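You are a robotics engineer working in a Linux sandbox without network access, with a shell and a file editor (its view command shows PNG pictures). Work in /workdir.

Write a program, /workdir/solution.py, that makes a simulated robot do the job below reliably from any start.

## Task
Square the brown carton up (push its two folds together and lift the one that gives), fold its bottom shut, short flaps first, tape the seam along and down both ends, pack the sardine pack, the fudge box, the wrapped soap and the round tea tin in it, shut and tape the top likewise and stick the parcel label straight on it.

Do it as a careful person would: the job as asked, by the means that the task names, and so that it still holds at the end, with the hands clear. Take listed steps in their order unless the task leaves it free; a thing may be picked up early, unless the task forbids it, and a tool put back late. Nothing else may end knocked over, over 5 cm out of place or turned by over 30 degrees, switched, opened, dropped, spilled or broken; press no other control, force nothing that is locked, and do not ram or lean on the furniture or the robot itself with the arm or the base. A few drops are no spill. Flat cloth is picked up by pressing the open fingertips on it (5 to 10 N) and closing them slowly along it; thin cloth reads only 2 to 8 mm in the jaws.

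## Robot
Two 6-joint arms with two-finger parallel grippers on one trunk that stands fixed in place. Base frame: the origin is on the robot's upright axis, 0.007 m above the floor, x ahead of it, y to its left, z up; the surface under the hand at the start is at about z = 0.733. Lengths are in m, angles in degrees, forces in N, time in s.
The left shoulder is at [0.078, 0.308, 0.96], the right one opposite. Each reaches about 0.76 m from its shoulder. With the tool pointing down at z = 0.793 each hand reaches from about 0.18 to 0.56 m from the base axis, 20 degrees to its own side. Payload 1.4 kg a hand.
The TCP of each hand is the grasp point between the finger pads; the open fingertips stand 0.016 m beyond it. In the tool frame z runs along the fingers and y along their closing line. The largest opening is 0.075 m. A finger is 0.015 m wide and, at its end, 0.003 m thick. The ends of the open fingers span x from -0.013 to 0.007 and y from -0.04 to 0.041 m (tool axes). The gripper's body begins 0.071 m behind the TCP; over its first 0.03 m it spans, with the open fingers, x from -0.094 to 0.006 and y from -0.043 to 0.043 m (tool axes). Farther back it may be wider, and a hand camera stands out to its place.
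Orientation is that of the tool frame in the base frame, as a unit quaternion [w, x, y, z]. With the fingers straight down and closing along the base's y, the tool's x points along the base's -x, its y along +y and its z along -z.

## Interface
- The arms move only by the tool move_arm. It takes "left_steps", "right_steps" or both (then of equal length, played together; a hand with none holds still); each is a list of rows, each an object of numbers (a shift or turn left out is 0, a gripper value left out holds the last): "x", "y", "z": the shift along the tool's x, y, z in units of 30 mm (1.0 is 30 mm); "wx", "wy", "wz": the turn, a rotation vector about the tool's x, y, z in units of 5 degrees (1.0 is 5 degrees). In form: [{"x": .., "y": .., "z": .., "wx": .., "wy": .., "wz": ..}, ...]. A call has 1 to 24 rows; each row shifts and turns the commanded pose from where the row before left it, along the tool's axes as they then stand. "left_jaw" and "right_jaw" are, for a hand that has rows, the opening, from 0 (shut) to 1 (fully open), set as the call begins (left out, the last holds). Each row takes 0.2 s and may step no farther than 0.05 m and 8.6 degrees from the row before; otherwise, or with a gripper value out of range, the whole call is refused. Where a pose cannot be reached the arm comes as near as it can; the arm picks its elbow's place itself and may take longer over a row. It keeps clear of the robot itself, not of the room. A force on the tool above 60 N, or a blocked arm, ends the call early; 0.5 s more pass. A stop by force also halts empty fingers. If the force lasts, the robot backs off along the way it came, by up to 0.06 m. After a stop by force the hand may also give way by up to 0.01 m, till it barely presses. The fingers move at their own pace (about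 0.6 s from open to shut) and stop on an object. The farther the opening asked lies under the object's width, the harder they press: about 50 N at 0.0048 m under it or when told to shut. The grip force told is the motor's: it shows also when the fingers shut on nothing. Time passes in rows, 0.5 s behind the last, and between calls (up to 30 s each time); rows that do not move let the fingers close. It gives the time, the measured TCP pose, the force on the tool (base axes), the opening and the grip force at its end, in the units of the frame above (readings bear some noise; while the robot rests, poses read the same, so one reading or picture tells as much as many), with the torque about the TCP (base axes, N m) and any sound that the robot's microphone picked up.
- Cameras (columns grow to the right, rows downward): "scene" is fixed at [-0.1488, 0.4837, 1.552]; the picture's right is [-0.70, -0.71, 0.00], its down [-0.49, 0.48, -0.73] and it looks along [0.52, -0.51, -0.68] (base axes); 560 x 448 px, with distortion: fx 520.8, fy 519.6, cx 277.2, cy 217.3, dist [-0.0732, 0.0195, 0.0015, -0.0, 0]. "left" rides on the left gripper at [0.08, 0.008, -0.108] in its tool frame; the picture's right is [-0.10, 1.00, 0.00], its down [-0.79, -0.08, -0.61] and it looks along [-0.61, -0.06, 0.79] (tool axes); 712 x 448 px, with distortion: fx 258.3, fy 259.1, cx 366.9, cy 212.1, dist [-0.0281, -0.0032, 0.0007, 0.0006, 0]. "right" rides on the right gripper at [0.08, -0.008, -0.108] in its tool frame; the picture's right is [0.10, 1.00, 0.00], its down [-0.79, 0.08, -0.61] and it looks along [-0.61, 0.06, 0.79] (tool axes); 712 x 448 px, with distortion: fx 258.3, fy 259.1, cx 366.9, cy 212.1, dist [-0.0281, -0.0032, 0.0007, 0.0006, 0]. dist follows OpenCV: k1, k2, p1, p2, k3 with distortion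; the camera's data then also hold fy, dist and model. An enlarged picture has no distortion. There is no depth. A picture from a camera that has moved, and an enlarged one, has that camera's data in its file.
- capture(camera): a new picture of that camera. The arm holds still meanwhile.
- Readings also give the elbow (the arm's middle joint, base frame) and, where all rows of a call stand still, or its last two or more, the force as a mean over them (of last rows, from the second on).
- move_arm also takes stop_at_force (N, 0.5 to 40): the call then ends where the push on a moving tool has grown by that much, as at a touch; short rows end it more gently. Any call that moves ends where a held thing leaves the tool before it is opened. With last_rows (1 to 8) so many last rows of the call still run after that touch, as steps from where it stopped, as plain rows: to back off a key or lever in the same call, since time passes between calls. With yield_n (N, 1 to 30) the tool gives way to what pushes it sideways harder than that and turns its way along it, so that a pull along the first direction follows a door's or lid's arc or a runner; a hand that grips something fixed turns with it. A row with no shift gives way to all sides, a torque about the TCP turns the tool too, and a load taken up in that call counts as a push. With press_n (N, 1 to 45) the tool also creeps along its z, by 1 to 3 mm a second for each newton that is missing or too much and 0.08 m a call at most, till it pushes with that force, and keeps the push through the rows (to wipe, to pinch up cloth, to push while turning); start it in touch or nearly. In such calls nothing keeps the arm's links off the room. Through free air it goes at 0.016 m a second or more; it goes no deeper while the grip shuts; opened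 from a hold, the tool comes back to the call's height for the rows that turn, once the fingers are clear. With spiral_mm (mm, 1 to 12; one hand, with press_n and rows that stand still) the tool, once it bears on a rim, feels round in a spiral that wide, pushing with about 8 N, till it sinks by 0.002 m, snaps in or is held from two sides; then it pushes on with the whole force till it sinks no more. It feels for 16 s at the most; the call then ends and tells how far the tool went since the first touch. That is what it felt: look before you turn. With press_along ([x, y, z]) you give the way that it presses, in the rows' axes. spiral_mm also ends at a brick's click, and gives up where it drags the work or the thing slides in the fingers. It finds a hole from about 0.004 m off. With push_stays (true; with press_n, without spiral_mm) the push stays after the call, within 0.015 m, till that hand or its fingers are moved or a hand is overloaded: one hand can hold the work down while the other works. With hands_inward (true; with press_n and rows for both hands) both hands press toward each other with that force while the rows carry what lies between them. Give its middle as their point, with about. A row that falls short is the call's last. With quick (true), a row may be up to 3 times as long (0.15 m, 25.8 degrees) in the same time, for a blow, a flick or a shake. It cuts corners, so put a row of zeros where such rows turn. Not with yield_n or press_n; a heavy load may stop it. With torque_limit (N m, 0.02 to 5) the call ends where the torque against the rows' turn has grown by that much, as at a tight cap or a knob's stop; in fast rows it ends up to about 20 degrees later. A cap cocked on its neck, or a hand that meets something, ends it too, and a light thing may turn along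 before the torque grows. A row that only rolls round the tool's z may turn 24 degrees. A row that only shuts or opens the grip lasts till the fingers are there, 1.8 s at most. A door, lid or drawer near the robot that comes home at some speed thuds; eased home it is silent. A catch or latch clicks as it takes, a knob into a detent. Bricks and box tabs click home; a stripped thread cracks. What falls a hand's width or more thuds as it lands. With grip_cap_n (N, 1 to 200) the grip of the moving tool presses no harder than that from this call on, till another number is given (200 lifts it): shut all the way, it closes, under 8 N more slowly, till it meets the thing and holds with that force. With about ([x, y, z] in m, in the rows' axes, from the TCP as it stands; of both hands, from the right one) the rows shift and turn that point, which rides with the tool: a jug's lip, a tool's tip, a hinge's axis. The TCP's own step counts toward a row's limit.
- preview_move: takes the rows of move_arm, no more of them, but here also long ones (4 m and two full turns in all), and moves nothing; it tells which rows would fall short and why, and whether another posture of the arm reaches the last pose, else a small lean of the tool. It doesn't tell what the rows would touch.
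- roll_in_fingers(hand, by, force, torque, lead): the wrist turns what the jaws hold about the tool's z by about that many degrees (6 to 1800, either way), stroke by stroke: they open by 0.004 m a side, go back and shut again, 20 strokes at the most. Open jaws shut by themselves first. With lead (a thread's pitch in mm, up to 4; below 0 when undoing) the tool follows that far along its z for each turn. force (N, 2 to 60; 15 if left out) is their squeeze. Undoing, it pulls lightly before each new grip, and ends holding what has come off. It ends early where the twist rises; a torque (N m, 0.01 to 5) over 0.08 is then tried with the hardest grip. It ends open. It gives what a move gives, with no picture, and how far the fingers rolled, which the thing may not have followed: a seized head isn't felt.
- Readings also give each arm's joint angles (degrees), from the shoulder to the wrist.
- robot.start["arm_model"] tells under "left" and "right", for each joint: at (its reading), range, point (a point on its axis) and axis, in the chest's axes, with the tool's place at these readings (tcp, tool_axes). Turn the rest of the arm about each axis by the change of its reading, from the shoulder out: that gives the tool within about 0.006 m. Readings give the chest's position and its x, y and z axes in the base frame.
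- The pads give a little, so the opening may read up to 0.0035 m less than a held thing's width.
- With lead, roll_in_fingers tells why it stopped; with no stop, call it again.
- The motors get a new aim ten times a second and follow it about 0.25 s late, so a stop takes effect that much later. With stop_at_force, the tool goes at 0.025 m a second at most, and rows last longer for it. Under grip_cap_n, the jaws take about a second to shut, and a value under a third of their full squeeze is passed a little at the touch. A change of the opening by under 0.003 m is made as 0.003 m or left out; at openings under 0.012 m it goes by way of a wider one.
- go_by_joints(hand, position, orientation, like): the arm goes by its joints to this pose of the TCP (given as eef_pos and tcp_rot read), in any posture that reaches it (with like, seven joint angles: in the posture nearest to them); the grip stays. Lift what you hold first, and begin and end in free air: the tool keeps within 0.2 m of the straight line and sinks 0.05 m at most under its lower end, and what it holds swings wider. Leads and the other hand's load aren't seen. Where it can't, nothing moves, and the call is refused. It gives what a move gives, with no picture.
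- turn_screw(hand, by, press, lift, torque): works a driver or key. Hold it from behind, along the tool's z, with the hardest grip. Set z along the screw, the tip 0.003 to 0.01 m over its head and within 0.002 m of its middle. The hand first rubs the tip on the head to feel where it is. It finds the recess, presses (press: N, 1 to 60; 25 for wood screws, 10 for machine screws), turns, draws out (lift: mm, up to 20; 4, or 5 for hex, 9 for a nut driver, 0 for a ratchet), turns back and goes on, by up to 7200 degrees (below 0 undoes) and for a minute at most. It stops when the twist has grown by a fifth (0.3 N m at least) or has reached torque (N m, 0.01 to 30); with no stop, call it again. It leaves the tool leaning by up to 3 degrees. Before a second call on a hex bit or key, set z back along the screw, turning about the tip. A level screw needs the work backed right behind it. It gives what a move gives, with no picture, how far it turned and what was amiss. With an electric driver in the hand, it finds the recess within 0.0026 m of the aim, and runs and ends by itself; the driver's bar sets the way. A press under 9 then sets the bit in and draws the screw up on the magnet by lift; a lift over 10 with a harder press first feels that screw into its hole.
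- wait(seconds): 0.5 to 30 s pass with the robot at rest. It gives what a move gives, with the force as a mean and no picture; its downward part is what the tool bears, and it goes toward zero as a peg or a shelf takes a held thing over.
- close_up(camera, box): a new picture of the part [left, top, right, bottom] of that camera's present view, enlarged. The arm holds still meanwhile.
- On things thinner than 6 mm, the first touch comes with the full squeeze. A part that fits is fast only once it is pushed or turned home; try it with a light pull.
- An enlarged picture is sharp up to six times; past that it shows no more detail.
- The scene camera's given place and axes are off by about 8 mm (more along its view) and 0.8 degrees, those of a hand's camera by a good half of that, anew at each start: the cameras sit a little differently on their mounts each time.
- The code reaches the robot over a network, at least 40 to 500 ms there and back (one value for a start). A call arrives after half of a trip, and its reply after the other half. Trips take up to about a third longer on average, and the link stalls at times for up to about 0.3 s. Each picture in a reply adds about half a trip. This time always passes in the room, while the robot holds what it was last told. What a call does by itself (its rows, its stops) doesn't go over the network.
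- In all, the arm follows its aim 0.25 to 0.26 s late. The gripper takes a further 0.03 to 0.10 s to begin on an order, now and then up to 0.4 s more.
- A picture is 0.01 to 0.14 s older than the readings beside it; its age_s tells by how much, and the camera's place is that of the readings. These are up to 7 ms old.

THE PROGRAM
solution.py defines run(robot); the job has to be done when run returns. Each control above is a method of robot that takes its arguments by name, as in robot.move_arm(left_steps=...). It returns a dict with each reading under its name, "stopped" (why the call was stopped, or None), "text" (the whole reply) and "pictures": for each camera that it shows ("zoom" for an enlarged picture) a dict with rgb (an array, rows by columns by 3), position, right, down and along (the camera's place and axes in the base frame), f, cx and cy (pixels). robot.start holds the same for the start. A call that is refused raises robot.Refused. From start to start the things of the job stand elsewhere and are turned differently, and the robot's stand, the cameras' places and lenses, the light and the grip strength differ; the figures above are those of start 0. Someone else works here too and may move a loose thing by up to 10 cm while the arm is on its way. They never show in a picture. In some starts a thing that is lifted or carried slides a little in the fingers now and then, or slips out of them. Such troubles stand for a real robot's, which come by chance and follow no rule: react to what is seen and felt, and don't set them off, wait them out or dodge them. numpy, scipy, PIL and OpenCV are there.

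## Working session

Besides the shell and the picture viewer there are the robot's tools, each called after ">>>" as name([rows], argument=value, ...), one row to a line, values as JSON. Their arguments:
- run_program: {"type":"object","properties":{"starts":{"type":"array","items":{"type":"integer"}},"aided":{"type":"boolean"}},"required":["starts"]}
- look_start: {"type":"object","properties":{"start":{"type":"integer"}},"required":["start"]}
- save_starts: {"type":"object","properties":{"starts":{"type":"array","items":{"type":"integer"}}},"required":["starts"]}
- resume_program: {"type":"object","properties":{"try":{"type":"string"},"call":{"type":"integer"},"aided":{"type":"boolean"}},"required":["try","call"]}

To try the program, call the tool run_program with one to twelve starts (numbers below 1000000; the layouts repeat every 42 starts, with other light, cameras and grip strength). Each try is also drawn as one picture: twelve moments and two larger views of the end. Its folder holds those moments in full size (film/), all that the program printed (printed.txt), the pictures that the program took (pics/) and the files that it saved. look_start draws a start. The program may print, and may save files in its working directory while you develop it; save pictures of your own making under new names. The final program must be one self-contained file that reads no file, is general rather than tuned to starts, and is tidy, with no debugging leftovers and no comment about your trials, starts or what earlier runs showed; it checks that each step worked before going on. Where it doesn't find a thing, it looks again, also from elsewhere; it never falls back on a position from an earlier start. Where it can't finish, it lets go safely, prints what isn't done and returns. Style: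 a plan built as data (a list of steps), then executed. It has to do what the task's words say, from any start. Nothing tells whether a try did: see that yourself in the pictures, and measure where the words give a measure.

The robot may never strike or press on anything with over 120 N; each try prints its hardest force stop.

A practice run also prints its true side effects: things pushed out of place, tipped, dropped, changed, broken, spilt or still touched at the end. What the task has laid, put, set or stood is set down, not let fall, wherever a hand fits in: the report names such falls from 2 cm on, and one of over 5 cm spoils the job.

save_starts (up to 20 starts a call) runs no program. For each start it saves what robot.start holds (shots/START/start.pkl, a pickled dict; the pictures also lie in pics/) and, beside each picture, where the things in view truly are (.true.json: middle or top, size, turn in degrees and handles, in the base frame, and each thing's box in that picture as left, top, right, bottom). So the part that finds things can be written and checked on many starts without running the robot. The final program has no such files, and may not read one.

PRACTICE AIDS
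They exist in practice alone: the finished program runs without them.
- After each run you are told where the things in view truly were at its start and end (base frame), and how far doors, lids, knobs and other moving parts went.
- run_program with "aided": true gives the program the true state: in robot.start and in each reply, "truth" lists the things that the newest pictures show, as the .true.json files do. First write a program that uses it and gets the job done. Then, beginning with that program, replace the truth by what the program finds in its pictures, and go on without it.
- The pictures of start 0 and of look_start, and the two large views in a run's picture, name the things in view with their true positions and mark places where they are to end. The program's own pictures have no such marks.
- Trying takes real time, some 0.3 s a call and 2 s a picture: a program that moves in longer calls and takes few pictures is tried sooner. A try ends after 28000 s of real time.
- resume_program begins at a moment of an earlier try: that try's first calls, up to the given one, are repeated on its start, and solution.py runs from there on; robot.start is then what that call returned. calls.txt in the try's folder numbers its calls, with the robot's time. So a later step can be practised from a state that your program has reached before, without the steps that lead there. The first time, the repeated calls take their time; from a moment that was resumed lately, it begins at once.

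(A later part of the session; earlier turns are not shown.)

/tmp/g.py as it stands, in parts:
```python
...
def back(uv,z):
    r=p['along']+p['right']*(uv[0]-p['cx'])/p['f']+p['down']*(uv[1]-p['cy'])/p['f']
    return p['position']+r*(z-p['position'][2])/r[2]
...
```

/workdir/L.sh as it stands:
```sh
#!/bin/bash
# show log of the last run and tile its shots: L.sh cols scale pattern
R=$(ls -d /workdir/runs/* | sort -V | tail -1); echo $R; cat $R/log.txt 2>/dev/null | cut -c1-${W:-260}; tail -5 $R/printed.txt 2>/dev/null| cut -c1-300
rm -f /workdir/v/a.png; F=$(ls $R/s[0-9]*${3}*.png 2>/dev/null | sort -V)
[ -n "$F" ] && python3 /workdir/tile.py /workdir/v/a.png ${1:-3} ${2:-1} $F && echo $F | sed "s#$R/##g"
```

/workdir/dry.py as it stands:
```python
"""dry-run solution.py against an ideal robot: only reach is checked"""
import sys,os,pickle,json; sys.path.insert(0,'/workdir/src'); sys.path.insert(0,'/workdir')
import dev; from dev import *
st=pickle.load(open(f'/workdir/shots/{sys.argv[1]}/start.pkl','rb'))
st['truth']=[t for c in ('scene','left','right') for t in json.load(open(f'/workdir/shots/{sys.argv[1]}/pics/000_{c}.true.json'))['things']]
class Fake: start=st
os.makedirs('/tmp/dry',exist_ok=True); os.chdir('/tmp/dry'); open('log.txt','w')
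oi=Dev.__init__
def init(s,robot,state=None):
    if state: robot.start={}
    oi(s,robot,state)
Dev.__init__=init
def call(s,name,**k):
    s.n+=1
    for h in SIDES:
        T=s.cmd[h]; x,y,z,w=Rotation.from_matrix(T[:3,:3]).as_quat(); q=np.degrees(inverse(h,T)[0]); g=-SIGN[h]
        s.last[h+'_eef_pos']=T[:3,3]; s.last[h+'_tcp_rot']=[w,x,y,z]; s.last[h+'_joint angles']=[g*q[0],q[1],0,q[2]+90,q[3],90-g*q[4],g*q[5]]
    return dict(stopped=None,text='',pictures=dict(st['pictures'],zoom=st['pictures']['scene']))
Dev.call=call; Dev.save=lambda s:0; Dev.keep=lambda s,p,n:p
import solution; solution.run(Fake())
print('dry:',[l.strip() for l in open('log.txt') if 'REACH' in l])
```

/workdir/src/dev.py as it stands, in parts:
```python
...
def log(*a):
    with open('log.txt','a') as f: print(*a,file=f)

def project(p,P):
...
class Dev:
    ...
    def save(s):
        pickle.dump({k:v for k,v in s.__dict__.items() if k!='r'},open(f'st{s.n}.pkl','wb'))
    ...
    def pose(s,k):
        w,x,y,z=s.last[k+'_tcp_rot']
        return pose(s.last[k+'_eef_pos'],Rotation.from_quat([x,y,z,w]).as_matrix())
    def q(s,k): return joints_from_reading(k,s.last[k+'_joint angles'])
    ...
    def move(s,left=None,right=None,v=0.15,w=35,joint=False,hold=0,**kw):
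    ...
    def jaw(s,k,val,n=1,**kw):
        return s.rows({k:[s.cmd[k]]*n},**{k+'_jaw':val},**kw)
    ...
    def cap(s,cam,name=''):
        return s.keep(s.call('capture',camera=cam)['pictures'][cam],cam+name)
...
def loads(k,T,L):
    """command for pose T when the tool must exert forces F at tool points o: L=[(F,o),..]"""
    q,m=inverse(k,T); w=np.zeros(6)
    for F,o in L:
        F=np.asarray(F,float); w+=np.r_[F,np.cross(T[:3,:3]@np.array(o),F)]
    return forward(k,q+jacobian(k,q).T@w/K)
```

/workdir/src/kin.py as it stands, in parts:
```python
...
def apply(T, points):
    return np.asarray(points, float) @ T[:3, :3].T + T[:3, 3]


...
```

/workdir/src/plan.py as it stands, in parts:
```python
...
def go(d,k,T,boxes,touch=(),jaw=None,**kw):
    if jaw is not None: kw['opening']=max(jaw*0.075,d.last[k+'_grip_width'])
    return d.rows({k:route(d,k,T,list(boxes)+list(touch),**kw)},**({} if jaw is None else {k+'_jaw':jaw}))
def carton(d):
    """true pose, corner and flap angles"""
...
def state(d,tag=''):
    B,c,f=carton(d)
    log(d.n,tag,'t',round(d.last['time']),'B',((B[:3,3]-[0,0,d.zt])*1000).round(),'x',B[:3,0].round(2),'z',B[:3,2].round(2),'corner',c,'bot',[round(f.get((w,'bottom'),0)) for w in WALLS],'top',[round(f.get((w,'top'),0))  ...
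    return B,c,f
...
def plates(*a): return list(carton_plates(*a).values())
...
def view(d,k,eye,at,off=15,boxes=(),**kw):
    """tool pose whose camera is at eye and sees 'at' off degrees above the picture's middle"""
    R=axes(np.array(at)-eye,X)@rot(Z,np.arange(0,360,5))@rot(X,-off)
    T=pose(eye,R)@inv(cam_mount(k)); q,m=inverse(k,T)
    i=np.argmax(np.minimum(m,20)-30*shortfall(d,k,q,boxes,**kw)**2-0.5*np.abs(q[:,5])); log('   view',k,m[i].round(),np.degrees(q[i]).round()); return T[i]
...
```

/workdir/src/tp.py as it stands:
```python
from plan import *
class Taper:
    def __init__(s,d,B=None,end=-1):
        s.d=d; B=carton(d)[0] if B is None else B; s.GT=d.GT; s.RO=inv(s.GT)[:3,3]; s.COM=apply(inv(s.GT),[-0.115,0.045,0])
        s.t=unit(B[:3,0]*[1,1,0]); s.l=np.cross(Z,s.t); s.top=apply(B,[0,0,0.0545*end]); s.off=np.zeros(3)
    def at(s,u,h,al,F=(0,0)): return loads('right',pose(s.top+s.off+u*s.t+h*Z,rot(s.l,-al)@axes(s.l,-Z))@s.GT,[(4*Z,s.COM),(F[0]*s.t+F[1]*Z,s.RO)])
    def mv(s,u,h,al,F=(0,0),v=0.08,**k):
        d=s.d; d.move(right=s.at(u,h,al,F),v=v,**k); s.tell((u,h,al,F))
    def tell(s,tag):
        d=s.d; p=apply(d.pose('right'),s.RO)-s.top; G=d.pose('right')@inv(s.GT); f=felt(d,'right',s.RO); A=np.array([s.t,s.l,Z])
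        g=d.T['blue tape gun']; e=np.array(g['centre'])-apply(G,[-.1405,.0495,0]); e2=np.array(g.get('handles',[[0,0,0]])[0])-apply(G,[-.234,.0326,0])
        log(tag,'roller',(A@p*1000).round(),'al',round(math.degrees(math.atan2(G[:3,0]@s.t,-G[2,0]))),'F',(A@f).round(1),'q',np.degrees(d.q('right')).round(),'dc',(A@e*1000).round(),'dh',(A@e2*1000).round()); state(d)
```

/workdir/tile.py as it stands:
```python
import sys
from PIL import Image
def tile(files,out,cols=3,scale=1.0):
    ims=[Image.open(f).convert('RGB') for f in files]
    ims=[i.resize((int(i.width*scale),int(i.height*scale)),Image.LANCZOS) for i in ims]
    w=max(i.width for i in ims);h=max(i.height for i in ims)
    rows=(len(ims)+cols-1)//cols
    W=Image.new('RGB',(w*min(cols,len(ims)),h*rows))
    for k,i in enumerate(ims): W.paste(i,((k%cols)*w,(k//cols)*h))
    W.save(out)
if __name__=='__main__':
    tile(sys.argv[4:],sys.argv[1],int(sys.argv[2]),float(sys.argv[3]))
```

```bash
cd /workdir && W=130 ./L.sh 2 1.5
```

```text
/workdir/runs/039_start9
173 left up t 307 B [354. -95. 137.] x [-0.71  0.7  -0.  ] z [-0. -0. -1.] corner 89.5 bot [90, 90, 90, 89] top [1, 6, 0, 2]
174  t 317 B [354. -95. 137.] x [-0.71  0.7  -0.  ] z [-0. -0. -1.] corner 89.5 bot [90, 90, 90, 89] top [1, 6, 0, 2]
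176  t 320 B [354. -95. 137.] x [-0.71  0.7  -0.  ] z [-0. -0. -1.] corner 89.5 bot [90, 90, 90, 89] top [1, 6, 0, 2]
  call 177 move_arm None ['heard: rip']
(0.04, 0.013, 0, (1, -6)) roller [ 47. -15.  14.] al 1 F [-0.8  0.2  0.8] q [ 32. -16.  16.  25.  15.  -5.] dc [-4.  6. -2.] dh [-
177  t 321 B [354. -95. 137.] x [-0.71  0.7   0.  ] z [-0. -0. -1.] corner 89.5 bot [90, 90, 90, 89] top [1, 6, 0, 2]
  call 178 move_arm None ['heard: rip']
(-0.05, 0.013, 0, (-1, -6)) roller [-48. -10.  13.] al 1 F [ 2.  -5.9 -7.8] q [ 14. -12.  13.  25.  27. -11.] dc [ 1.  4. -1.] dh 
178  t 323 B [354. -95. 137.] x [-0.71  0.7   0.  ] z [-0. -0. -1.] corner 89.5 bot [90, 90, 90, 89] top [1, 6, 0, 2]
  call 179 move_arm None ['heard: rip']
(-0.09, 0.013, 0, (-1, -6)) roller [-93. -13.  12.] al 0 F [ 1.1 -6.  -7.8] q [  7.  -7.   8.  25.  33. -15.] dc [ 0.  4. -1.] dh 
179  t 324 B [353. -96. 137.] x [-0.71  0.7  -0.  ] z [ 0. -0. -1.] corner 89.5 bot [90, 90, 90, 89] top [1, 6, 0, 3]
  call 180 move_arm None ['heard: rip']
(-0.11, 0.013, 5, (-1, -5)) roller [-133.  -12.    3.] al 2 F [ -0.1  -5.7 -10.5] q [  1.   1.   2.  26.  38. -17.] dc [ 1.  4. -1
180  t 326 B [353. -96. 137.] x [-0.71  0.7  -0.  ] z [ 0. -0. -1.] corner 89.5 bot [90, 90, 90, 89] top [1, 6, 0, 3]
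(-0.125, 0.013, 10, (-1, -5)) roller [-150.   -6.   -5.] al 7 F [  0.7  -5.2 -12.7] q [ -3.   8.  -4.  30.  43. -18.] dc [ 0.  3. 
182  t 328 B [353. -96. 137.] x [-0.71  0.7  -0.  ] z [ 0. -0. -1.] corner 89.5 bot [90, 90, 90, 89] top [1, 6, 0, 3]
(-0.135, 0.0, 10, (2, -3)) roller [-124.   -9.    0.] al 11 F [  0.8  -4.3 -10.4] q [ -4.   8.  -4.  31.  47. -15.] dc [-1.  3.  0
183  t 329 B [347. -88. 137.] x [-0.73  0.68 -0.  ] z [ 0.  0. -1.] corner 89.5 bot [90, 90, 90, 89] top [1, 6, 0, 3]
(-0.135, -0.03, 10, (4, -2)) roller [-104.   -3.  -27.] al 15 F [ 0.2 -2.3 -9.7] q [ -4.   8.   3.  27.  49. -14.] dc [-4.  4. -0.
184  t 330 B [326. -80. 137.] x [-0.68  0.74 -0.  ] z [ 0. -0. -1.] corner 89.5 bot [90, 90, 90, 89] top [1, 6, 0, 3]
(-0.135, -0.06, 10, (4, -2)) roller [-103.   -2.  -56.] al 15 F [-0.1 -1.4 -8.3] q [ -4.   8.  10.  20.  49. -13.] dc [-4.  5. -0.
185  t 331 B [324. -80. 137.] x [-0.67  0.74  0.  ] z [ 0.  0. -1.] corner 89.5 bot [90, 90, 90, 89] top [1, 6, 0, 3]
(-0.135, -0.08, 10, (4, -2)) roller [-104.   -3.  -72.] al 15 F [-0.2 -1.4 -7.7] q [ -4.   8.  13.  16.  49. -13.] dc [-3.  4. -0.
186  t 332 B [324. -80. 137.] x [-0.67  0.74  0.  ] z [ 0.  0. -1.] corner 89.5 bot [90, 90, 90, 89] top [1, 6, 0, 3]
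  call 187 move_arm None ['heard: snap']
(-0.15, -0.07, 10, (0, 0)) roller [-138.  -11.  -61.] al 11 F [ 2.1 -2.6 -9.5] q [ -6.   9.  10.  15.  49. -15.] dc [0. 4. 0.] dh 
187  t 334 B [324. -80. 137.] x [-0.67  0.74  0.  ] z [ 0.  0. -1.] corner 89.5 bot [90, 90, 90, 89] top [1, 6, 0, 3]
(-0.17, -0.07, 10, (0, 0)) roller [-170.  -17.  -61.] al 10 F [ 1.  -3.5 -9.6] q [ -7.  13.   6.  15.  50. -17.] dc [ 0.  2. -1.] 
188  t 335 B [324. -80. 137.] x [-0.67  0.74  0.  ] z [ 0.  0. -1.] corner 89.5 bot [90, 90, 90, 89] top [1, 6, 0, 3]
(-0.19, -0.07, 10, (0, 0)) roller [-192.  -19.  -60.] al 9 F [ 0.9 -3.7 -9.4] q [ -9.  16.   1.  17.  51. -18.] dc [ 1.  2. -0.] d
189  t 336 B [324. -80. 137.] x [-0.67  0.74  0.  ] z [ 0.  0. -1.] corner 89.5 bot [90, 90, 90, 89] top [1, 6, 0, 3]
(-0.22, -0.07, 10, (0, 0)) roller [-224.  -20.  -59.] al 9 F [ 0.5 -3.1 -8.4] q [-11.  22.  -8.  21.  53. -20.] dc [ 1.  2. -1.] d
190  t 337 B [324. -80. 137.] x [-0.67  0.74  0.  ] z [ 0.  0. -1.] corner 89.5 bot [90, 90, 90, 89] top [1, 6, 0, 3]
(-0.3, 0.0, 10, (0, 0)) roller [-302.  -21.    7.] al 7 F [-1.2 -5.4 -9.9] q [-16.  46. -63.  54.  57. -26.] dc [  5.   2. -12.] d
191  t 338 B [324. -80. 137.] x [-0.67  0.74  0.  ] z [ 0.  0. -1.] corner 89.5 bot [90, 90, 90, 89] top [1, 6, 0, 3]
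192  t 340 B [331. -84. 137.] x [-0.65  0.76 -0.  ] z [ 0. -0. -1.] corner 89.5 bot [90, 90, 90, 89] top [1, 6, 0, 3]
s181_zscene.png s193_zscene.png
```

View /workdir/v/a.png

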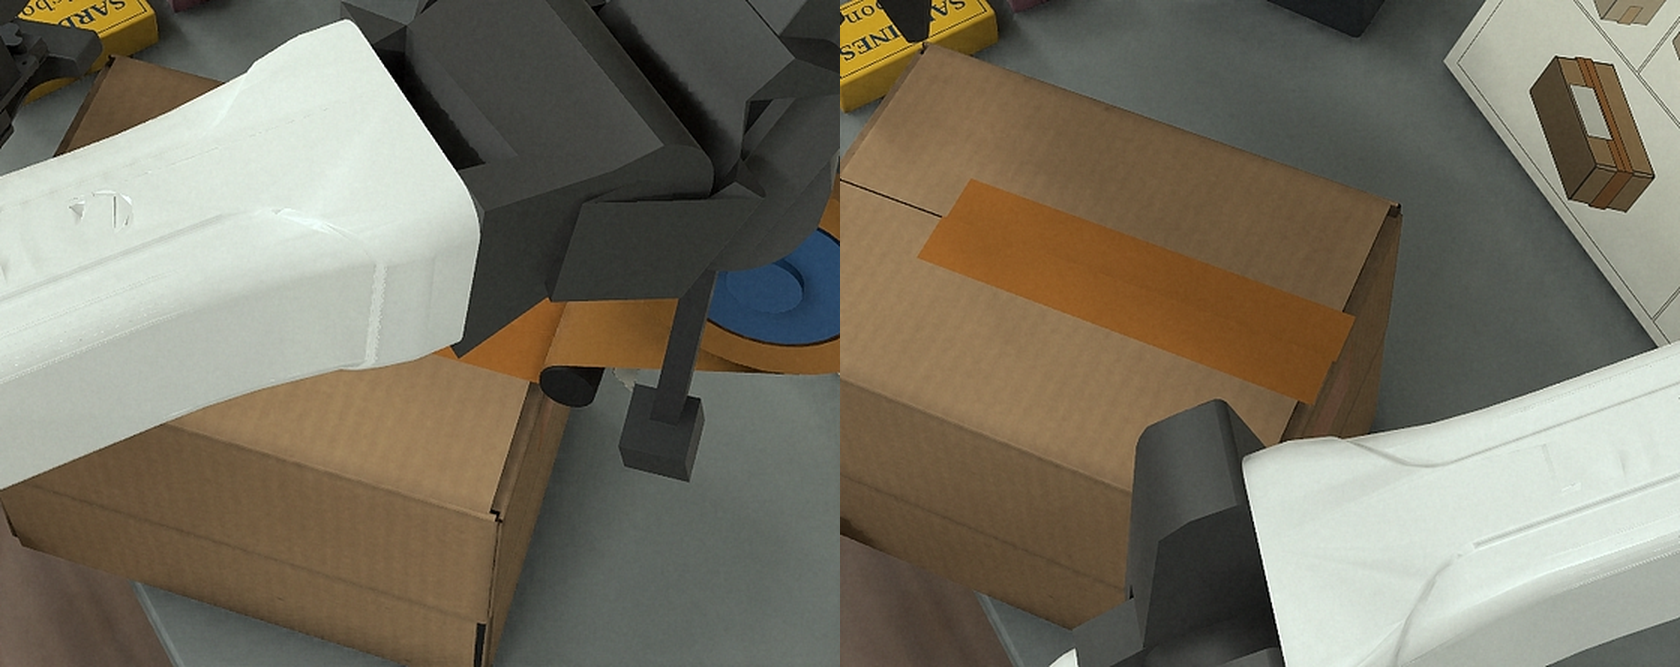

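```bash
cd /workdir
cat > solution.py <<'E'
import sys; sys.path.insert(0,'/workdir/src')
from tp import *
def run(robot):
    g=pickle.load(open('/workdir/runs/034_start9/st131.pkl','rb'))['T']['blue tape gun']
    d=Dev(robot,'039_start9/st193.pkl'); zt=d.zt; W=d.W; B,c,f=state(d)
    G=pose(g['centre'],rot(Z,g['yaw']))@pose([0.1405,-0.0495,0]); log(g)
    GT=d.GT; T=G@pose([-.195,.031,0],rot(Z,3))@pose([.195,-.031,0])@GT; COM=apply(inv(GT),[-0.115,0.045,0])
    L=lambda h,w=5:loads('right',pose(h*Z)@T,[(w*Z,COM)])
    d.move(right=L(0.08),joint=True); d.move(right=L(0.0,2),v=0.05); log(d.T['blue tape gun']); d.move(right=L(0.0,0),v=0.05); d.jaw('right',0.7,3); d.move(right=L(0.08,0)); log(d.T['blue tape gun'])
    p=apply(B,[-0.122,0,-0.02])
    go(d,'right',view(d,'right',p-0.16*B[:3,0]+0.12*Z-0.04*B[:3,1],p,boxes=W+plates(B,c,f)),W,plates(B,c,f)); d.cap('right'); state(d)
E
python3 dry.py 9
```

```text
dry: []
```

>>> resume_program(try="039_start9", call=193, aided=true)

```text
start 9: the program ran to its end; ended at 356 s after 8 calls; force stops 0; side effects: none; picture: runs/040_start9/film.png
truly, at the start (base frame, m): brown carton middle [0.442, -0.023, 0.742], turned -98.0 degrees; sardine pack middle [0.343, 0.222, 0.754], turned -174.0 degrees; brown carton inside top [0.398, -0.016, 0.829], turned -98.0 degrees; fudge box middle [0.32, 0.341, 0.76], turned 26.0 degrees; wrapped soap middle [0.438, 0.256, 0.755], turned -89.0 degrees; round tea tin middle [0.519, 0.308, 0.76], turned -158.0 degrees; parcel label middle [0.58, 0.167, 0.815], turned -56.0 degrees; brown carton front bottom flap middle [0.349, -0.01, 0.742], turned to 0.0 degrees (shut 90.0, open 0.0); brown carton left bottom flap middle [0.358, 0.025, 0.749], turned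 to 0.0 degrees (shut 90.0, open 0.0); brown carton back bottom flap middle [0.325, -0.178, 0.752], turned to 0.0 degrees (shut 90.0, open 0.0); brown carton right bottom flap middle [0.324, -0.213, 0.745], turned to -0.0 degrees (shut 90.0, open 0.0); brown carton left wall middle [0.447, 0.012, 0.749], turned to 2.0 degrees (shut 90.0, open 0.0); brown carton back wall middle [0.418, -0.191, 0.752], turned to 178.0 degrees (shut 90.0, open 0.0); brown carton right wall middle [0.413, -0.226, 0.745], turned to 2.0 degrees (shut 90.0, open 0.0); label feeder middle [0.601, 0.181, 0.778], turned -56.0 degrees; brown carton front top flap middle [0.535, -0.036, 0.742], turned to 0.0 degrees (shut 90.0, open 0.0)
truly, at the end (base frame, m): brown carton middle [0.265, -0.14, 0.877], turned -50.0 degrees; sardine pack middle [0.343, 0.222, 0.754], turned -174.0 degrees; brown carton inside top [0.331, -0.084, 0.921], turned -50.0 degrees; wrapped soap middle [0.438, 0.256, 0.755], turned -89.0 degrees; round tea tin middle [0.519, 0.308, 0.76], turned -158.0 degrees; parcel label middle [0.58, 0.167, 0.815], turned -56.0 degrees; brown carton right wall middle [0.41, -0.177, 0.877], turned to 89.5 degrees (shut 90.0, open 0.0); brown carton left bottom flap middle [0.28, -0.025, 0.923], turned to 90.0 degrees (shut 90.0, open 0.0); brown carton right bottom flap middle [0.382, -0.144, 0.923], turned to 90.0 degrees (shut 90.0, open 0.0); brown carton front bottom flap middle [0.298, -0.112, 0.928], turned to 89.3 degrees (shut 90.0, open 0.0); brown carton back bottom flap middle [0.365, -0.057, 0.927], turned to 90.2 degrees (shut 90.0, open 0.0); brown carton left wall middle [0.253, 0.009, 0.877], turned to 89.5 degrees (shut 90.0, open 0.0); brown carton right top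 flap middle [0.41, -0.178, 0.787], turned to -0.1 degrees (shut 90.0, open 0.0); brown carton back wall middle [0.398, -0.029, 0.877], turned to 90.5 degrees (shut 90.0, open 0.0); brown carton left top flap middle [0.253, 0.008, 0.787], turned to 0.8 degrees (shut 90.0, open 0.0); brown carton front top flap middle [0.266, -0.139, 0.783], turned to 3.2 degrees (shut 90.0, open 0.0)
truly, parts that move: brown carton front bottom flap turns from 90 (shut) to 0 (open) degrees: 0 at the start, 0 to 89.4 on the way, 89.3 at the end; brown carton left bottom flap turns from 90 (shut) to 0 (open) degrees: 0 at the start, 0 to 90 on the way, 90 at the end; brown carton back bottom flap turns from 90 (shut) to 0 (open) degrees: 0 at the start, 0 to 90.3 on the way, 90.2 at the end; brown carton right bottom flap turns from 90 (shut) to 0 (open) degrees: -0 at the start, -0 to 90 on the way, 90 at the end; brown carton left wall turns from 90 (shut) to 0 (open) degrees: 2 at the start, 2 to 89.5 on the way, 89.5 at the end; brown carton back wall turns from 90 (shut) to 0 (open) degrees: 178 at the start, 90.5 to 178 on the way, 90.5 at the end; brown carton right wall turns from 90 (shut) to 0 (open) degrees: 2 at the start, 2 to 89.5 on the way, 89.5 at the end; brown carton front top flap turns from 90 (shut) to 0 (open) degrees: 0 at the start, 0 to 3.2 on the way, 3.2 at the end
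```

```bash
cd /workdir && W=230 ./L.sh 2 1.7
```

```text
/workdir/runs/040_start9
193  t 340 B [331. -84. 137.] x [-0.65  0.76 -0.  ] z [ 0. -0. -1.] corner 89.5 bot [90, 90, 90, 89] top [1, 6, 0, 3]
{'name': 'blue tape gun', 'centre': [0.552, -0.524, 0.769], 'size': [0.307, 0.125, 0.058], 'yaw': 27.0, 'tilt': 0, 'foot_top_z': [0.74, 0.798], 'handles': [[0.476, -0.581, 0.769]], 'n': 42}
{'name': 'blue tape gun', 'centre': [0.548, -0.517, 0.773], 'size': [0.307, 0.125, 0.058], 'yaw': 32.0, 'tilt': 1, 'foot_top_z': [0.74, 0.806], 'handles': [[0.478, -0.582, 0.775]], 'n': 196}
{'name': 'blue tape gun', 'centre': [0.549, -0.52, 0.769], 'size': [0.307, 0.125, 0.058], 'yaw': 32.0, 'tilt': 0, 'foot_top_z': [0.74, 0.798], 'handles': [[0.479, -0.584, 0.769]], 'n': 199}
   view right 5.0 [-19.  33.  12.  80.  57. 113.]
201  t 356 B [331. -84. 137.] x [-0.65  0.76 -0.  ] z [-0. -0. -1.] corner 89.5 bot [90, 90, 90, 89] top [1, 6, 0, 3]
s201_right.png
```

View /workdir/v/a.png

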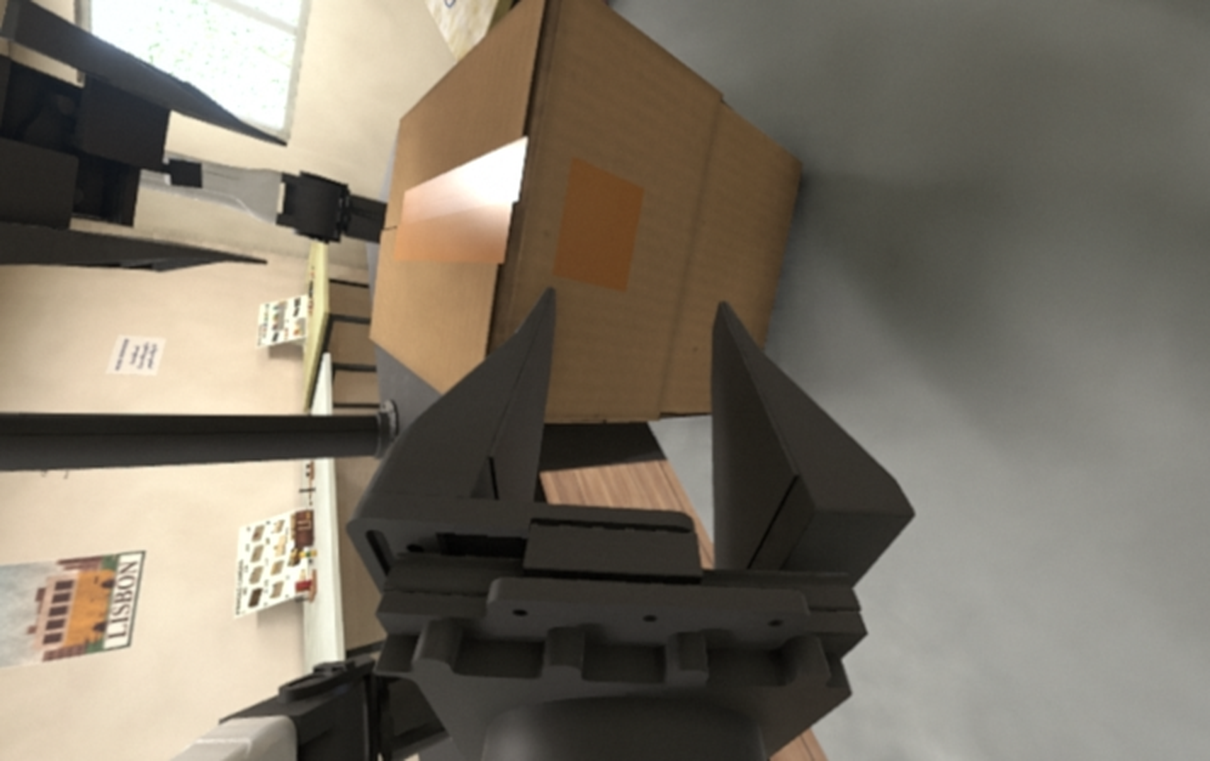

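```bash
cd /workdir && cat >> src/tp.py <<'E'
def putback(d,look=True):
    g=pickle.load(open('/workdir/runs/034_start9/st131.pkl','rb'))['T']['blue tape gun']
    G=pose(g['centre'],rot(Z,g['yaw']))@pose([0.1405,-0.0495,0])
    GT=d.GT; T=G@pose([-.195,.031,0],rot(Z,3))@pose([.195,-.031,0])@GT; COM=apply(inv(GT),[-0.115,0.045,0])
    L=lambda h,w=5:loads('right',pose(h*Z)@T,[(w*Z,COM)])
    d.move(right=L(0.08),joint=True); d.move(right=L(0.0,2),v=0.05); d.move(right=L(0.0,0),v=0.05); d.jaw('right',0.7,3); d.move(right=L(0.08,0))
    B,c,f=carton(d); p=apply(B,[-0.122,0,-0.02]); W=d.W
    go(d,'right',view(d,'right',p-0.16*B[:3,0]+0.12*Z-0.04*B[:3,1],p,boxes=W+plates(B,c,f)),W,plates(B,c,f)); d.cap('right')
E
sed -i "s/,'q',np.degrees(d.q('right')).round(),'dc',(A@e\*1000).round(),'dh',(A@e2\*1000).round()); state(d)/,'true+',(A@(2.5*e-1.5*e2)*1000).round(),'box',(A@(apply(carton(d)[0],[0,0,-.0545])-s.top)*1000).round())/" src/tp.py
cat > solution.py <<'E'
import sys; sys.path.insert(0,'/workdir/src')
from tp import *
def run(robot):
    d=Dev(robot,'036_start9/st157.pkl'); g=Taper(d); mv=g.mv; g.off=0.02*Z-0.016*g.l
    mv(-0.16,-0.075,12)
    for h in np.arange(-75,-4,10): mv(-0.135,h/1000,12,(5.5,0))
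    mv(-0.135,-0.005,12,(2.5,0)); mv(-0.135,0.005,10,(2,0)); mv(-0.128,0.013,8,(1,0)); g.off=0.02*Z-0.022*g.l; mv(-0.118,0.013,5,(0.5,-6))
    for u in np.arange(-110,-60,10): mv(u/1000,0.013,5,(0.7,-6))
    for u in np.arange(-60,20,10): g.off+=0.004*g.l; mv(u/1000,0.013,5,(0.7,-6))
    mv(0.01,0.02,5); mv(0.01,0.03,5); mv(0.01,0.04,5); mv(0.01,0.06,5); mv(-0.22,0.06,5); mv(-0.28,0.0,5); putback(d)
E
python3 dry.py 9
```

```text
dry: ['OUT OF REACH 195 right -1.5 [-17.  42.  -4.  89.  55. 114.]']
```

>>> resume_program(try="036_start9", call=157, aided=true)

```text
start 9: the program ran to its end; ended at 343 s after 40 calls; force stops 0; side effects: gift carton back bottom is still touched; gift carton front bottom is still touched; picture: runs/041_start9/film.png
truly, at the start (base frame, m): brown carton middle [0.442, -0.023, 0.742], turned -98.0 degrees; sardine pack middle [0.343, 0.222, 0.754], turned -174.0 degrees; brown carton inside top [0.398, -0.016, 0.829], turned -98.0 degrees; fudge box middle [0.32, 0.341, 0.76], turned 26.0 degrees; wrapped soap middle [0.438, 0.256, 0.755], turned -89.0 degrees; round tea tin middle [0.519, 0.308, 0.76], turned -158.0 degrees; parcel label middle [0.58, 0.167, 0.815], turned -56.0 degrees; brown carton front bottom flap middle [0.349, -0.01, 0.742], turned to 0.0 degrees (shut 90.0, open 0.0); brown carton left bottom flap middle [0.358, 0.025, 0.749], turned to 0.0 degrees (shut 90.0, open 0.0); brown carton back bottom flap middle [0.325, -0.178, 0.752], turned to 0.0 degrees (shut 90.0, open 0.0); brown carton right bottom flap middle [0.324, -0.213, 0.745], turned to -0.0 degrees (shut 90.0, open 0.0); brown carton left wall middle [0.447, 0.012, 0.749], turned to 2.0 degrees (shut 90.0, open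 0.0); brown carton back wall middle [0.418, -0.191, 0.752], turned to 178.0 degrees (shut 90.0, open 0.0); brown carton right wall middle [0.413, -0.226, 0.745], turned to 2.0 degrees (shut 90.0, open 0.0); label feeder middle [0.601, 0.181, 0.778], turned -56.0 degrees; brown carton front top flap middle [0.535, -0.036, 0.742], turned to 0.0 degrees (shut 90.0, open 0.0)
truly, at the end (base frame, m): brown carton middle [0.293, -0.157, 0.877], turned -45.0 degrees; brown carton inside top [0.354, -0.095, 0.921], turned -45.0 degrees; wrapped soap middle [0.438, 0.256, 0.755], turned -89.0 degrees; round tea tin middle [0.519, 0.308, 0.76], turned -158.0 degrees; parcel label middle [0.58, 0.167, 0.815], turned -56.0 degrees; brown carton left bottom flap middle [0.298, -0.041, 0.923], turned to 90.0 degrees (shut 90.0, open 0.0); brown carton right wall middle [0.441, -0.181, 0.877], turned to 89.5 degrees (shut 90.0, open 0.0); brown carton left wall middle [0.268, -0.01, 0.876], turned to 89.5 degrees (shut 90.0, open 0.0); brown carton front bottom flap middle [0.323, -0.126, 0.928], turned to 88.9 degrees (shut 90.0, open 0.0); brown carton back bottom flap middle [0.386, -0.065, 0.927], turned to 90.3 degrees (shut 90.0, open 0.0); brown carton right bottom flap middle [0.41, -0.151, 0.923], turned to 90.0 degrees (shut 90.0, open 0.0); brown carton back wall middle [0.416, -0.034, 0.876], turned to 90.5 degrees (shut 90.0, open 0.0); brown carton right top flap middle [0.441, -0.182, 0.787], turned to -0.1 degrees (shut 90.0, open 0.0); brown carton left top flap middle [0.268, -0.011, 0.787], turned to 0.8 degrees (shut 90.0, open 0.0); brown carton front top flap middle [0.294, -0.156, 0.783], turned to 2.3 degrees (shut 90.0, open 0.0); carton leaflet middle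 [0.726, -0.145, 0.873], turned -90.0 degrees
truly, parts that move: brown carton front bottom flap turns from 90 (shut) to 0 (open) degrees: 0 at the start, 0 to 88.9 on the way, 88.9 at the end; brown carton left bottom flap turns from 90 (shut) to 0 (open) degrees: 0 at the start, 0 to 90 on the way, 90 at the end; brown carton back bottom flap turns from 90 (shut) to 0 (open) degrees: 0 at the start, 0 to 90.3 on the way, 90.3 at the end; brown carton right bottom flap turns from 90 (shut) to 0 (open) degrees: -0 at the start, -0 to 90 on the way, 90 at the end; brown carton left wall turns from 90 (shut) to 0 (open) degrees: 2 at the start, 2 to 89.6 on the way, 89.5 at the end; brown carton back wall turns from 90 (shut) to 0 (open) degrees: 178 at the start, 90.4 to 178 on the way, 90.5 at the end; brown carton right wall turns from 90 (shut) to 0 (open) degrees: 2 at the start, 2 to 89.6 on the way, 89.5 at the end; brown carton front top flap turns from 90 (shut) to 0 (open) degrees: 0 at the start, 0 to 3.2 on the way, 2.3 at the end
```

```bash
cd /workdir && W=230 ./L.sh 2 1.5 | sed 's/np.float64//'
```

```text
/workdir/runs/041_start9
(-0.16, -0.075, 12, (0, 0)) roller [-156.   -7.  -66.] al 12 F [ 0.6  1.  -5.6] true+ [-1.  9.  2.] box [0. 0. 0.]
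(-0.135, (-0.075), 12, (5.5, 0)) roller [-132.  -13.  -69.] al 14 F [-5.1  2.1 -3.2] true+ [-5.  9. -1.] box [ 0. -0.  0.]
(-0.135, (-0.065), 12, (5.5, 0)) roller [-132.  -13.  -68.] al 14 F [-5.1  0.6 -5.2] true+ [-5.  9. -1.] box [ 0. -0.  0.]
(-0.135, (-0.055), 12, (5.5, 0)) roller [-132.  -14.  -61.] al 14 F [-4.9 -0.5 -6.5] true+ [-4.  9. -2.] box [ 0. -0.  0.]
  call 162 move_arm None ['heard: rip']
(-0.135, (-0.045), 12, (5.5, 0)) roller [-132.  -13.  -51.] al 14 F [-4.8 -0.4 -6.6] true+ [-6.  6. -2.] box [ 0.  0. -0.]
(-0.135, (-0.035), 12, (5.5, 0)) roller [-132.  -13.  -41.] al 14 F [-4.8 -0.3 -6.6] true+ [-5.  8.  1.] box [0. 0. 0.]
  call 164 move_arm None ['heard: rip']
(-0.135, (-0.025), 12, (5.5, 0)) roller [-131.  -14.  -29.] al 14 F [-4.6 -0.5 -6.7] true+ [-6. 10. -1.] box [1. 0. 0.]
  call 165 move_arm None ['heard: rip']
(-0.135, (-0.015), 12, (5.5, 0)) roller [-131.  -13.  -18.] al 14 F [-4.6 -0.4 -6.7] true+ [-5.  8. -1.] box [ 1. -0.  0.]
(-0.135, (-0.005), 12, (5.5, 0)) roller [-130.  -14.   -6.] al 14 F [-4.6 -0.3 -6.6] true+ [-5. 10. -1.] box [ 2. -0.  0.]
(-0.135, -0.005, 12, (2.5, 0)) roller [-132.  -13.   -6.] al 14 F [-1.6 -0.4 -6.6] true+ [-4.  9. -1.] box [ 2. -0.  0.]
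(-0.135, 0.005, 10, (2, 0)) roller [-132.  -17.   -0.] al 12 F [-1.2 -1.3 -7. ] true+ [-2.  9. -2.] box [ 1. -0.  0.]
(-0.128, 0.013, 8, (1, 0)) roller [-119.  -20.   16.] al 10 F [ 0.7 -2.6 -7.2] true+ [-2. 10. -2.] box [ 0. -1. -0.]
  call 170 move_arm None ['heard: rip']
(-0.118, 0.013, 5, (0.5, -6)) roller [-109.  -16.   11.] al 8 F [ 0.4 -0.4 -0.7] true+ [-1.  7. -1.] box [ 0. -1. -0.]
((-0.11), 0.013, 5, (0.7, -6)) roller [-105.  -16.   11.] al 7 F [ 0.2 -1.  -1.7] true+ [-1. 10. -1.] box [ 0. -1. -0.]
  call 172 move_arm None ['heard: rip']
((-0.1), 0.013, 5, (0.7, -6)) roller [-96. -16.  11.] al 7 F [ 0.  -1.1 -1.7] true+ [-1. 10. -1.] box [ 0. -1. -0.]
((-0.09), 0.013, 5, (0.7, -6)) roller [-87. -16.  11.] al 7 F [-0.2 -0.8 -1.3] true+ [-2.  8. -1.] box [ 0. -1. -0.]
  call 174 move_arm None ['heard: rip']
((-0.08), 0.013, 5, (0.7, -6)) roller [-78. -16.  11.] al 6 F [-0.1 -1.1 -1.6] true+ [-3. 10.  1.] box [ 0. -1. -0.]
((-0.07), 0.013, 5, (0.7, -6)) roller [-68. -17.  12.] al 6 F [-0.  -1.5 -2. ] true+ [-2. 10.  1.] box [ 0. -1. -0.]
((-0.06), 0.013, 5, (0.7, -6)) roller [-60. -15.  12.] al 6 F [ 0.2 -2.3 -2.9] true+ [-2.  9.  0.] box [ 0. -1. -0.]
  call 177 move_arm None ['heard: rip']
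((-0.05), 0.013, 5, (0.7, -6)) roller [-50. -11.  13.] al 6 F [ 0.1 -2.3 -2.7] true+ [-4. 11.  0.] box [ 0. -1. -0.]
((-0.04), 0.013, 5, (0.7, -6)) roller [-41.  -6.  13.] al 6 F [ 0.  -2.  -2.5] true+ [-3. 10. -2.] box [ 0. -1. -0.]
  call 179 move_arm None ['heard: rip']
((-0.03), 0.013, 5, (0.7, -6)) roller [-31.  -2.  14.] al 6 F [-0.  -1.9 -2.3] true+ [-3. 11. -2.] box [ 0. -1. -0.]
((-0.02), 0.013, 5, (0.7, -6)) roller [-21.   0.  14.] al 5 F [ 0.1 -2.8 -3.1] true+ [-4. 10. -2.] box [ 0. -1. -0.]
((-0.01), 0.013, 5, (0.7, -6)) roller [-11.   4.  15.] al 5 F [-0.  -2.5 -2.6] true+ [-4. 10. -2.] box [ 0. -1. -0.]
((0.0), 0.013, 5, (0.7, -6)) roller [-2.  9. 14.] al 5 F [-0.2 -2.2 -2.2] true+ [-4. 11. -2.] box [ 0. -1. -0.]
((0.01), 0.013, 5, (0.7, -6)) roller [ 9. 13. 15.] al 5 F [ 0.  -2.6 -2.7] true+ [-4. 11. -2.] box [ 0. -1. -0.]
(0.01, 0.02, 5, (0, 0)) roller [ 8. 12. 17.] al 5 F [  1.3  -5.5 -12.8] true+ [-4. 11. -2.] box [ 0. -1. -0.]
(0.01, 0.03, 5, (0, 0)) roller [ 5.  5. 33.] al 5 F [  0.8  -6.  -11.7] true+ [-4. 11. -2.] box [ 0. -1. -0.]
(0.01, 0.04, 5, (0, 0)) roller [ 5.  4. 47.] al 4 F [  0.7  -5.8 -11. ] true+ [-5. 11. -2.] box [ 0. -1. -0.]
(0.01, 0.06, 5, (0, 0)) roller [ 4.  3. 70.] al 4 F [  0.7  -6.  -10.7] true+ [-4. 13. -4.] box [ 0. -1. -0.]
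  call 188 move_arm None ['heard: snap']
(-0.22, 0.06, 5, (0, 0)) roller [-224.    7.   73.] al 4 F [  0.4  -4.9 -11. ] true+ [ 3.  4. -1.] box [ 0. -1. -0.]
(-0.28, 0.0, 5, (0, 0)) roller [-269.   17.    6.] al 7 F [  1.6  -2.2 -10.8] true+ [ 3.  5. -0.] box [ 0. -1. -0.]
   view right -1.0 [-17.  42.  -4.  89.  55. 114.]
   route right cost 0.5 0.72 [0. 0.]
  OUT OF REACH 195 right -1.4 [-17.  42.  -4.  89.  55. 114.]
s197_right.png
```

View /workdir/v/a.png

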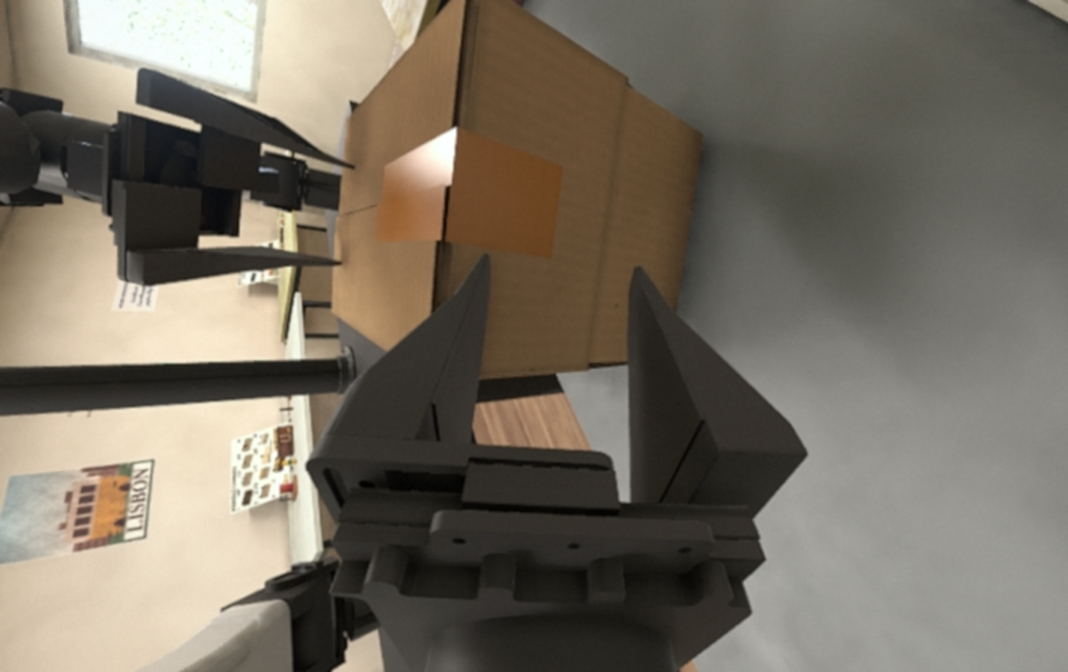

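```bash
cd /workdir
cat > top.py <<'E'
import sys,glob; sys.path.insert(0,'src')
from plan import *
import cv2
ims=[]
for n in (0,1,2,3,5,6,7,8,10,11,16,18):
    R=f'runs/022_start{n}'; T=pickle.load(open(R+'/st11.pkl','rb'))['T']
    pics=[pickle.load(open(f,'rb'))['pic'] for f in sorted(glob.glob(R+'/s0*.pkl'))]
    zt=T['brown carton']['centre'][2]-0.002; s=340
    xs=1.0-np.arange(int(.95*s))/s; ys=0.5-np.arange(int(1.5*s))/s
    P=np.stack(np.broadcast_arrays(xs[:,None],ys[None],zt),-1).reshape(-1,3)
    p=pics[0]; uv=project(p,P).reshape(len(xs),len(ys),2).astype('f4')
    im=cv2.remap(p['rgb'],uv[...,0],uv[...,1],cv2.INTER_LINEAR); im=np.clip(im*(110/np.median(im[im>0])),0,255).astype('u1')
    px=lambda q:(int((0.5-q[1])*s),int((1-q[0])*s))
    for x in (.2,.4,.6,.8):
        for y in np.arange(-.8,.5,.2): cv2.circle(im,px((x,y)),2 if abs(y)>.01 else 4,(255,0,0),-1)
    for k,t in T.items():
        if 'size' in t and k!='brown carton':
            c=apply(pose(t['centre'],rot(Z,t['yaw'])),np.array([[1,1,0],[1,-1,0],[-1,-1,0],[-1,1,0]])*t['size']/2) if 'centre' in t else None
            if c is not None: cv2.polylines(im,[np.array([px(q) for q in c])],True,(0,255,0))
    for y in (.3,-.3): cv2.circle(im,px((.06,y)),12,(0,0,255),2)
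    cv2.putText(im,str(n),(5,20),0,.7,(255,255,0),2); ims.append(im)
Image.fromarray(np.vstack([np.hstack(ims[i:i+4]) for i in range(0,12,4)])).save('v/a.png')
E
python3 top.py; ls runs/022_start0
```

```text
calls.txt
film
film.png
log.txt
pics
printed.txt
s002_scene.pkl
s002_scene.png
s005_left.pkl
s005_left.png
s006_right.pkl
s006_right.png
s008_right.pkl
s008_right.png
s011_left.pkl
s011_left.png
solution.py
st1.pkl
st10.pkl
st11.pkl
st2.pkl
st3.pkl
st4.pkl
st5.pkl
st6.pkl
st7.pkl
st8.pkl
st9.pkl
```

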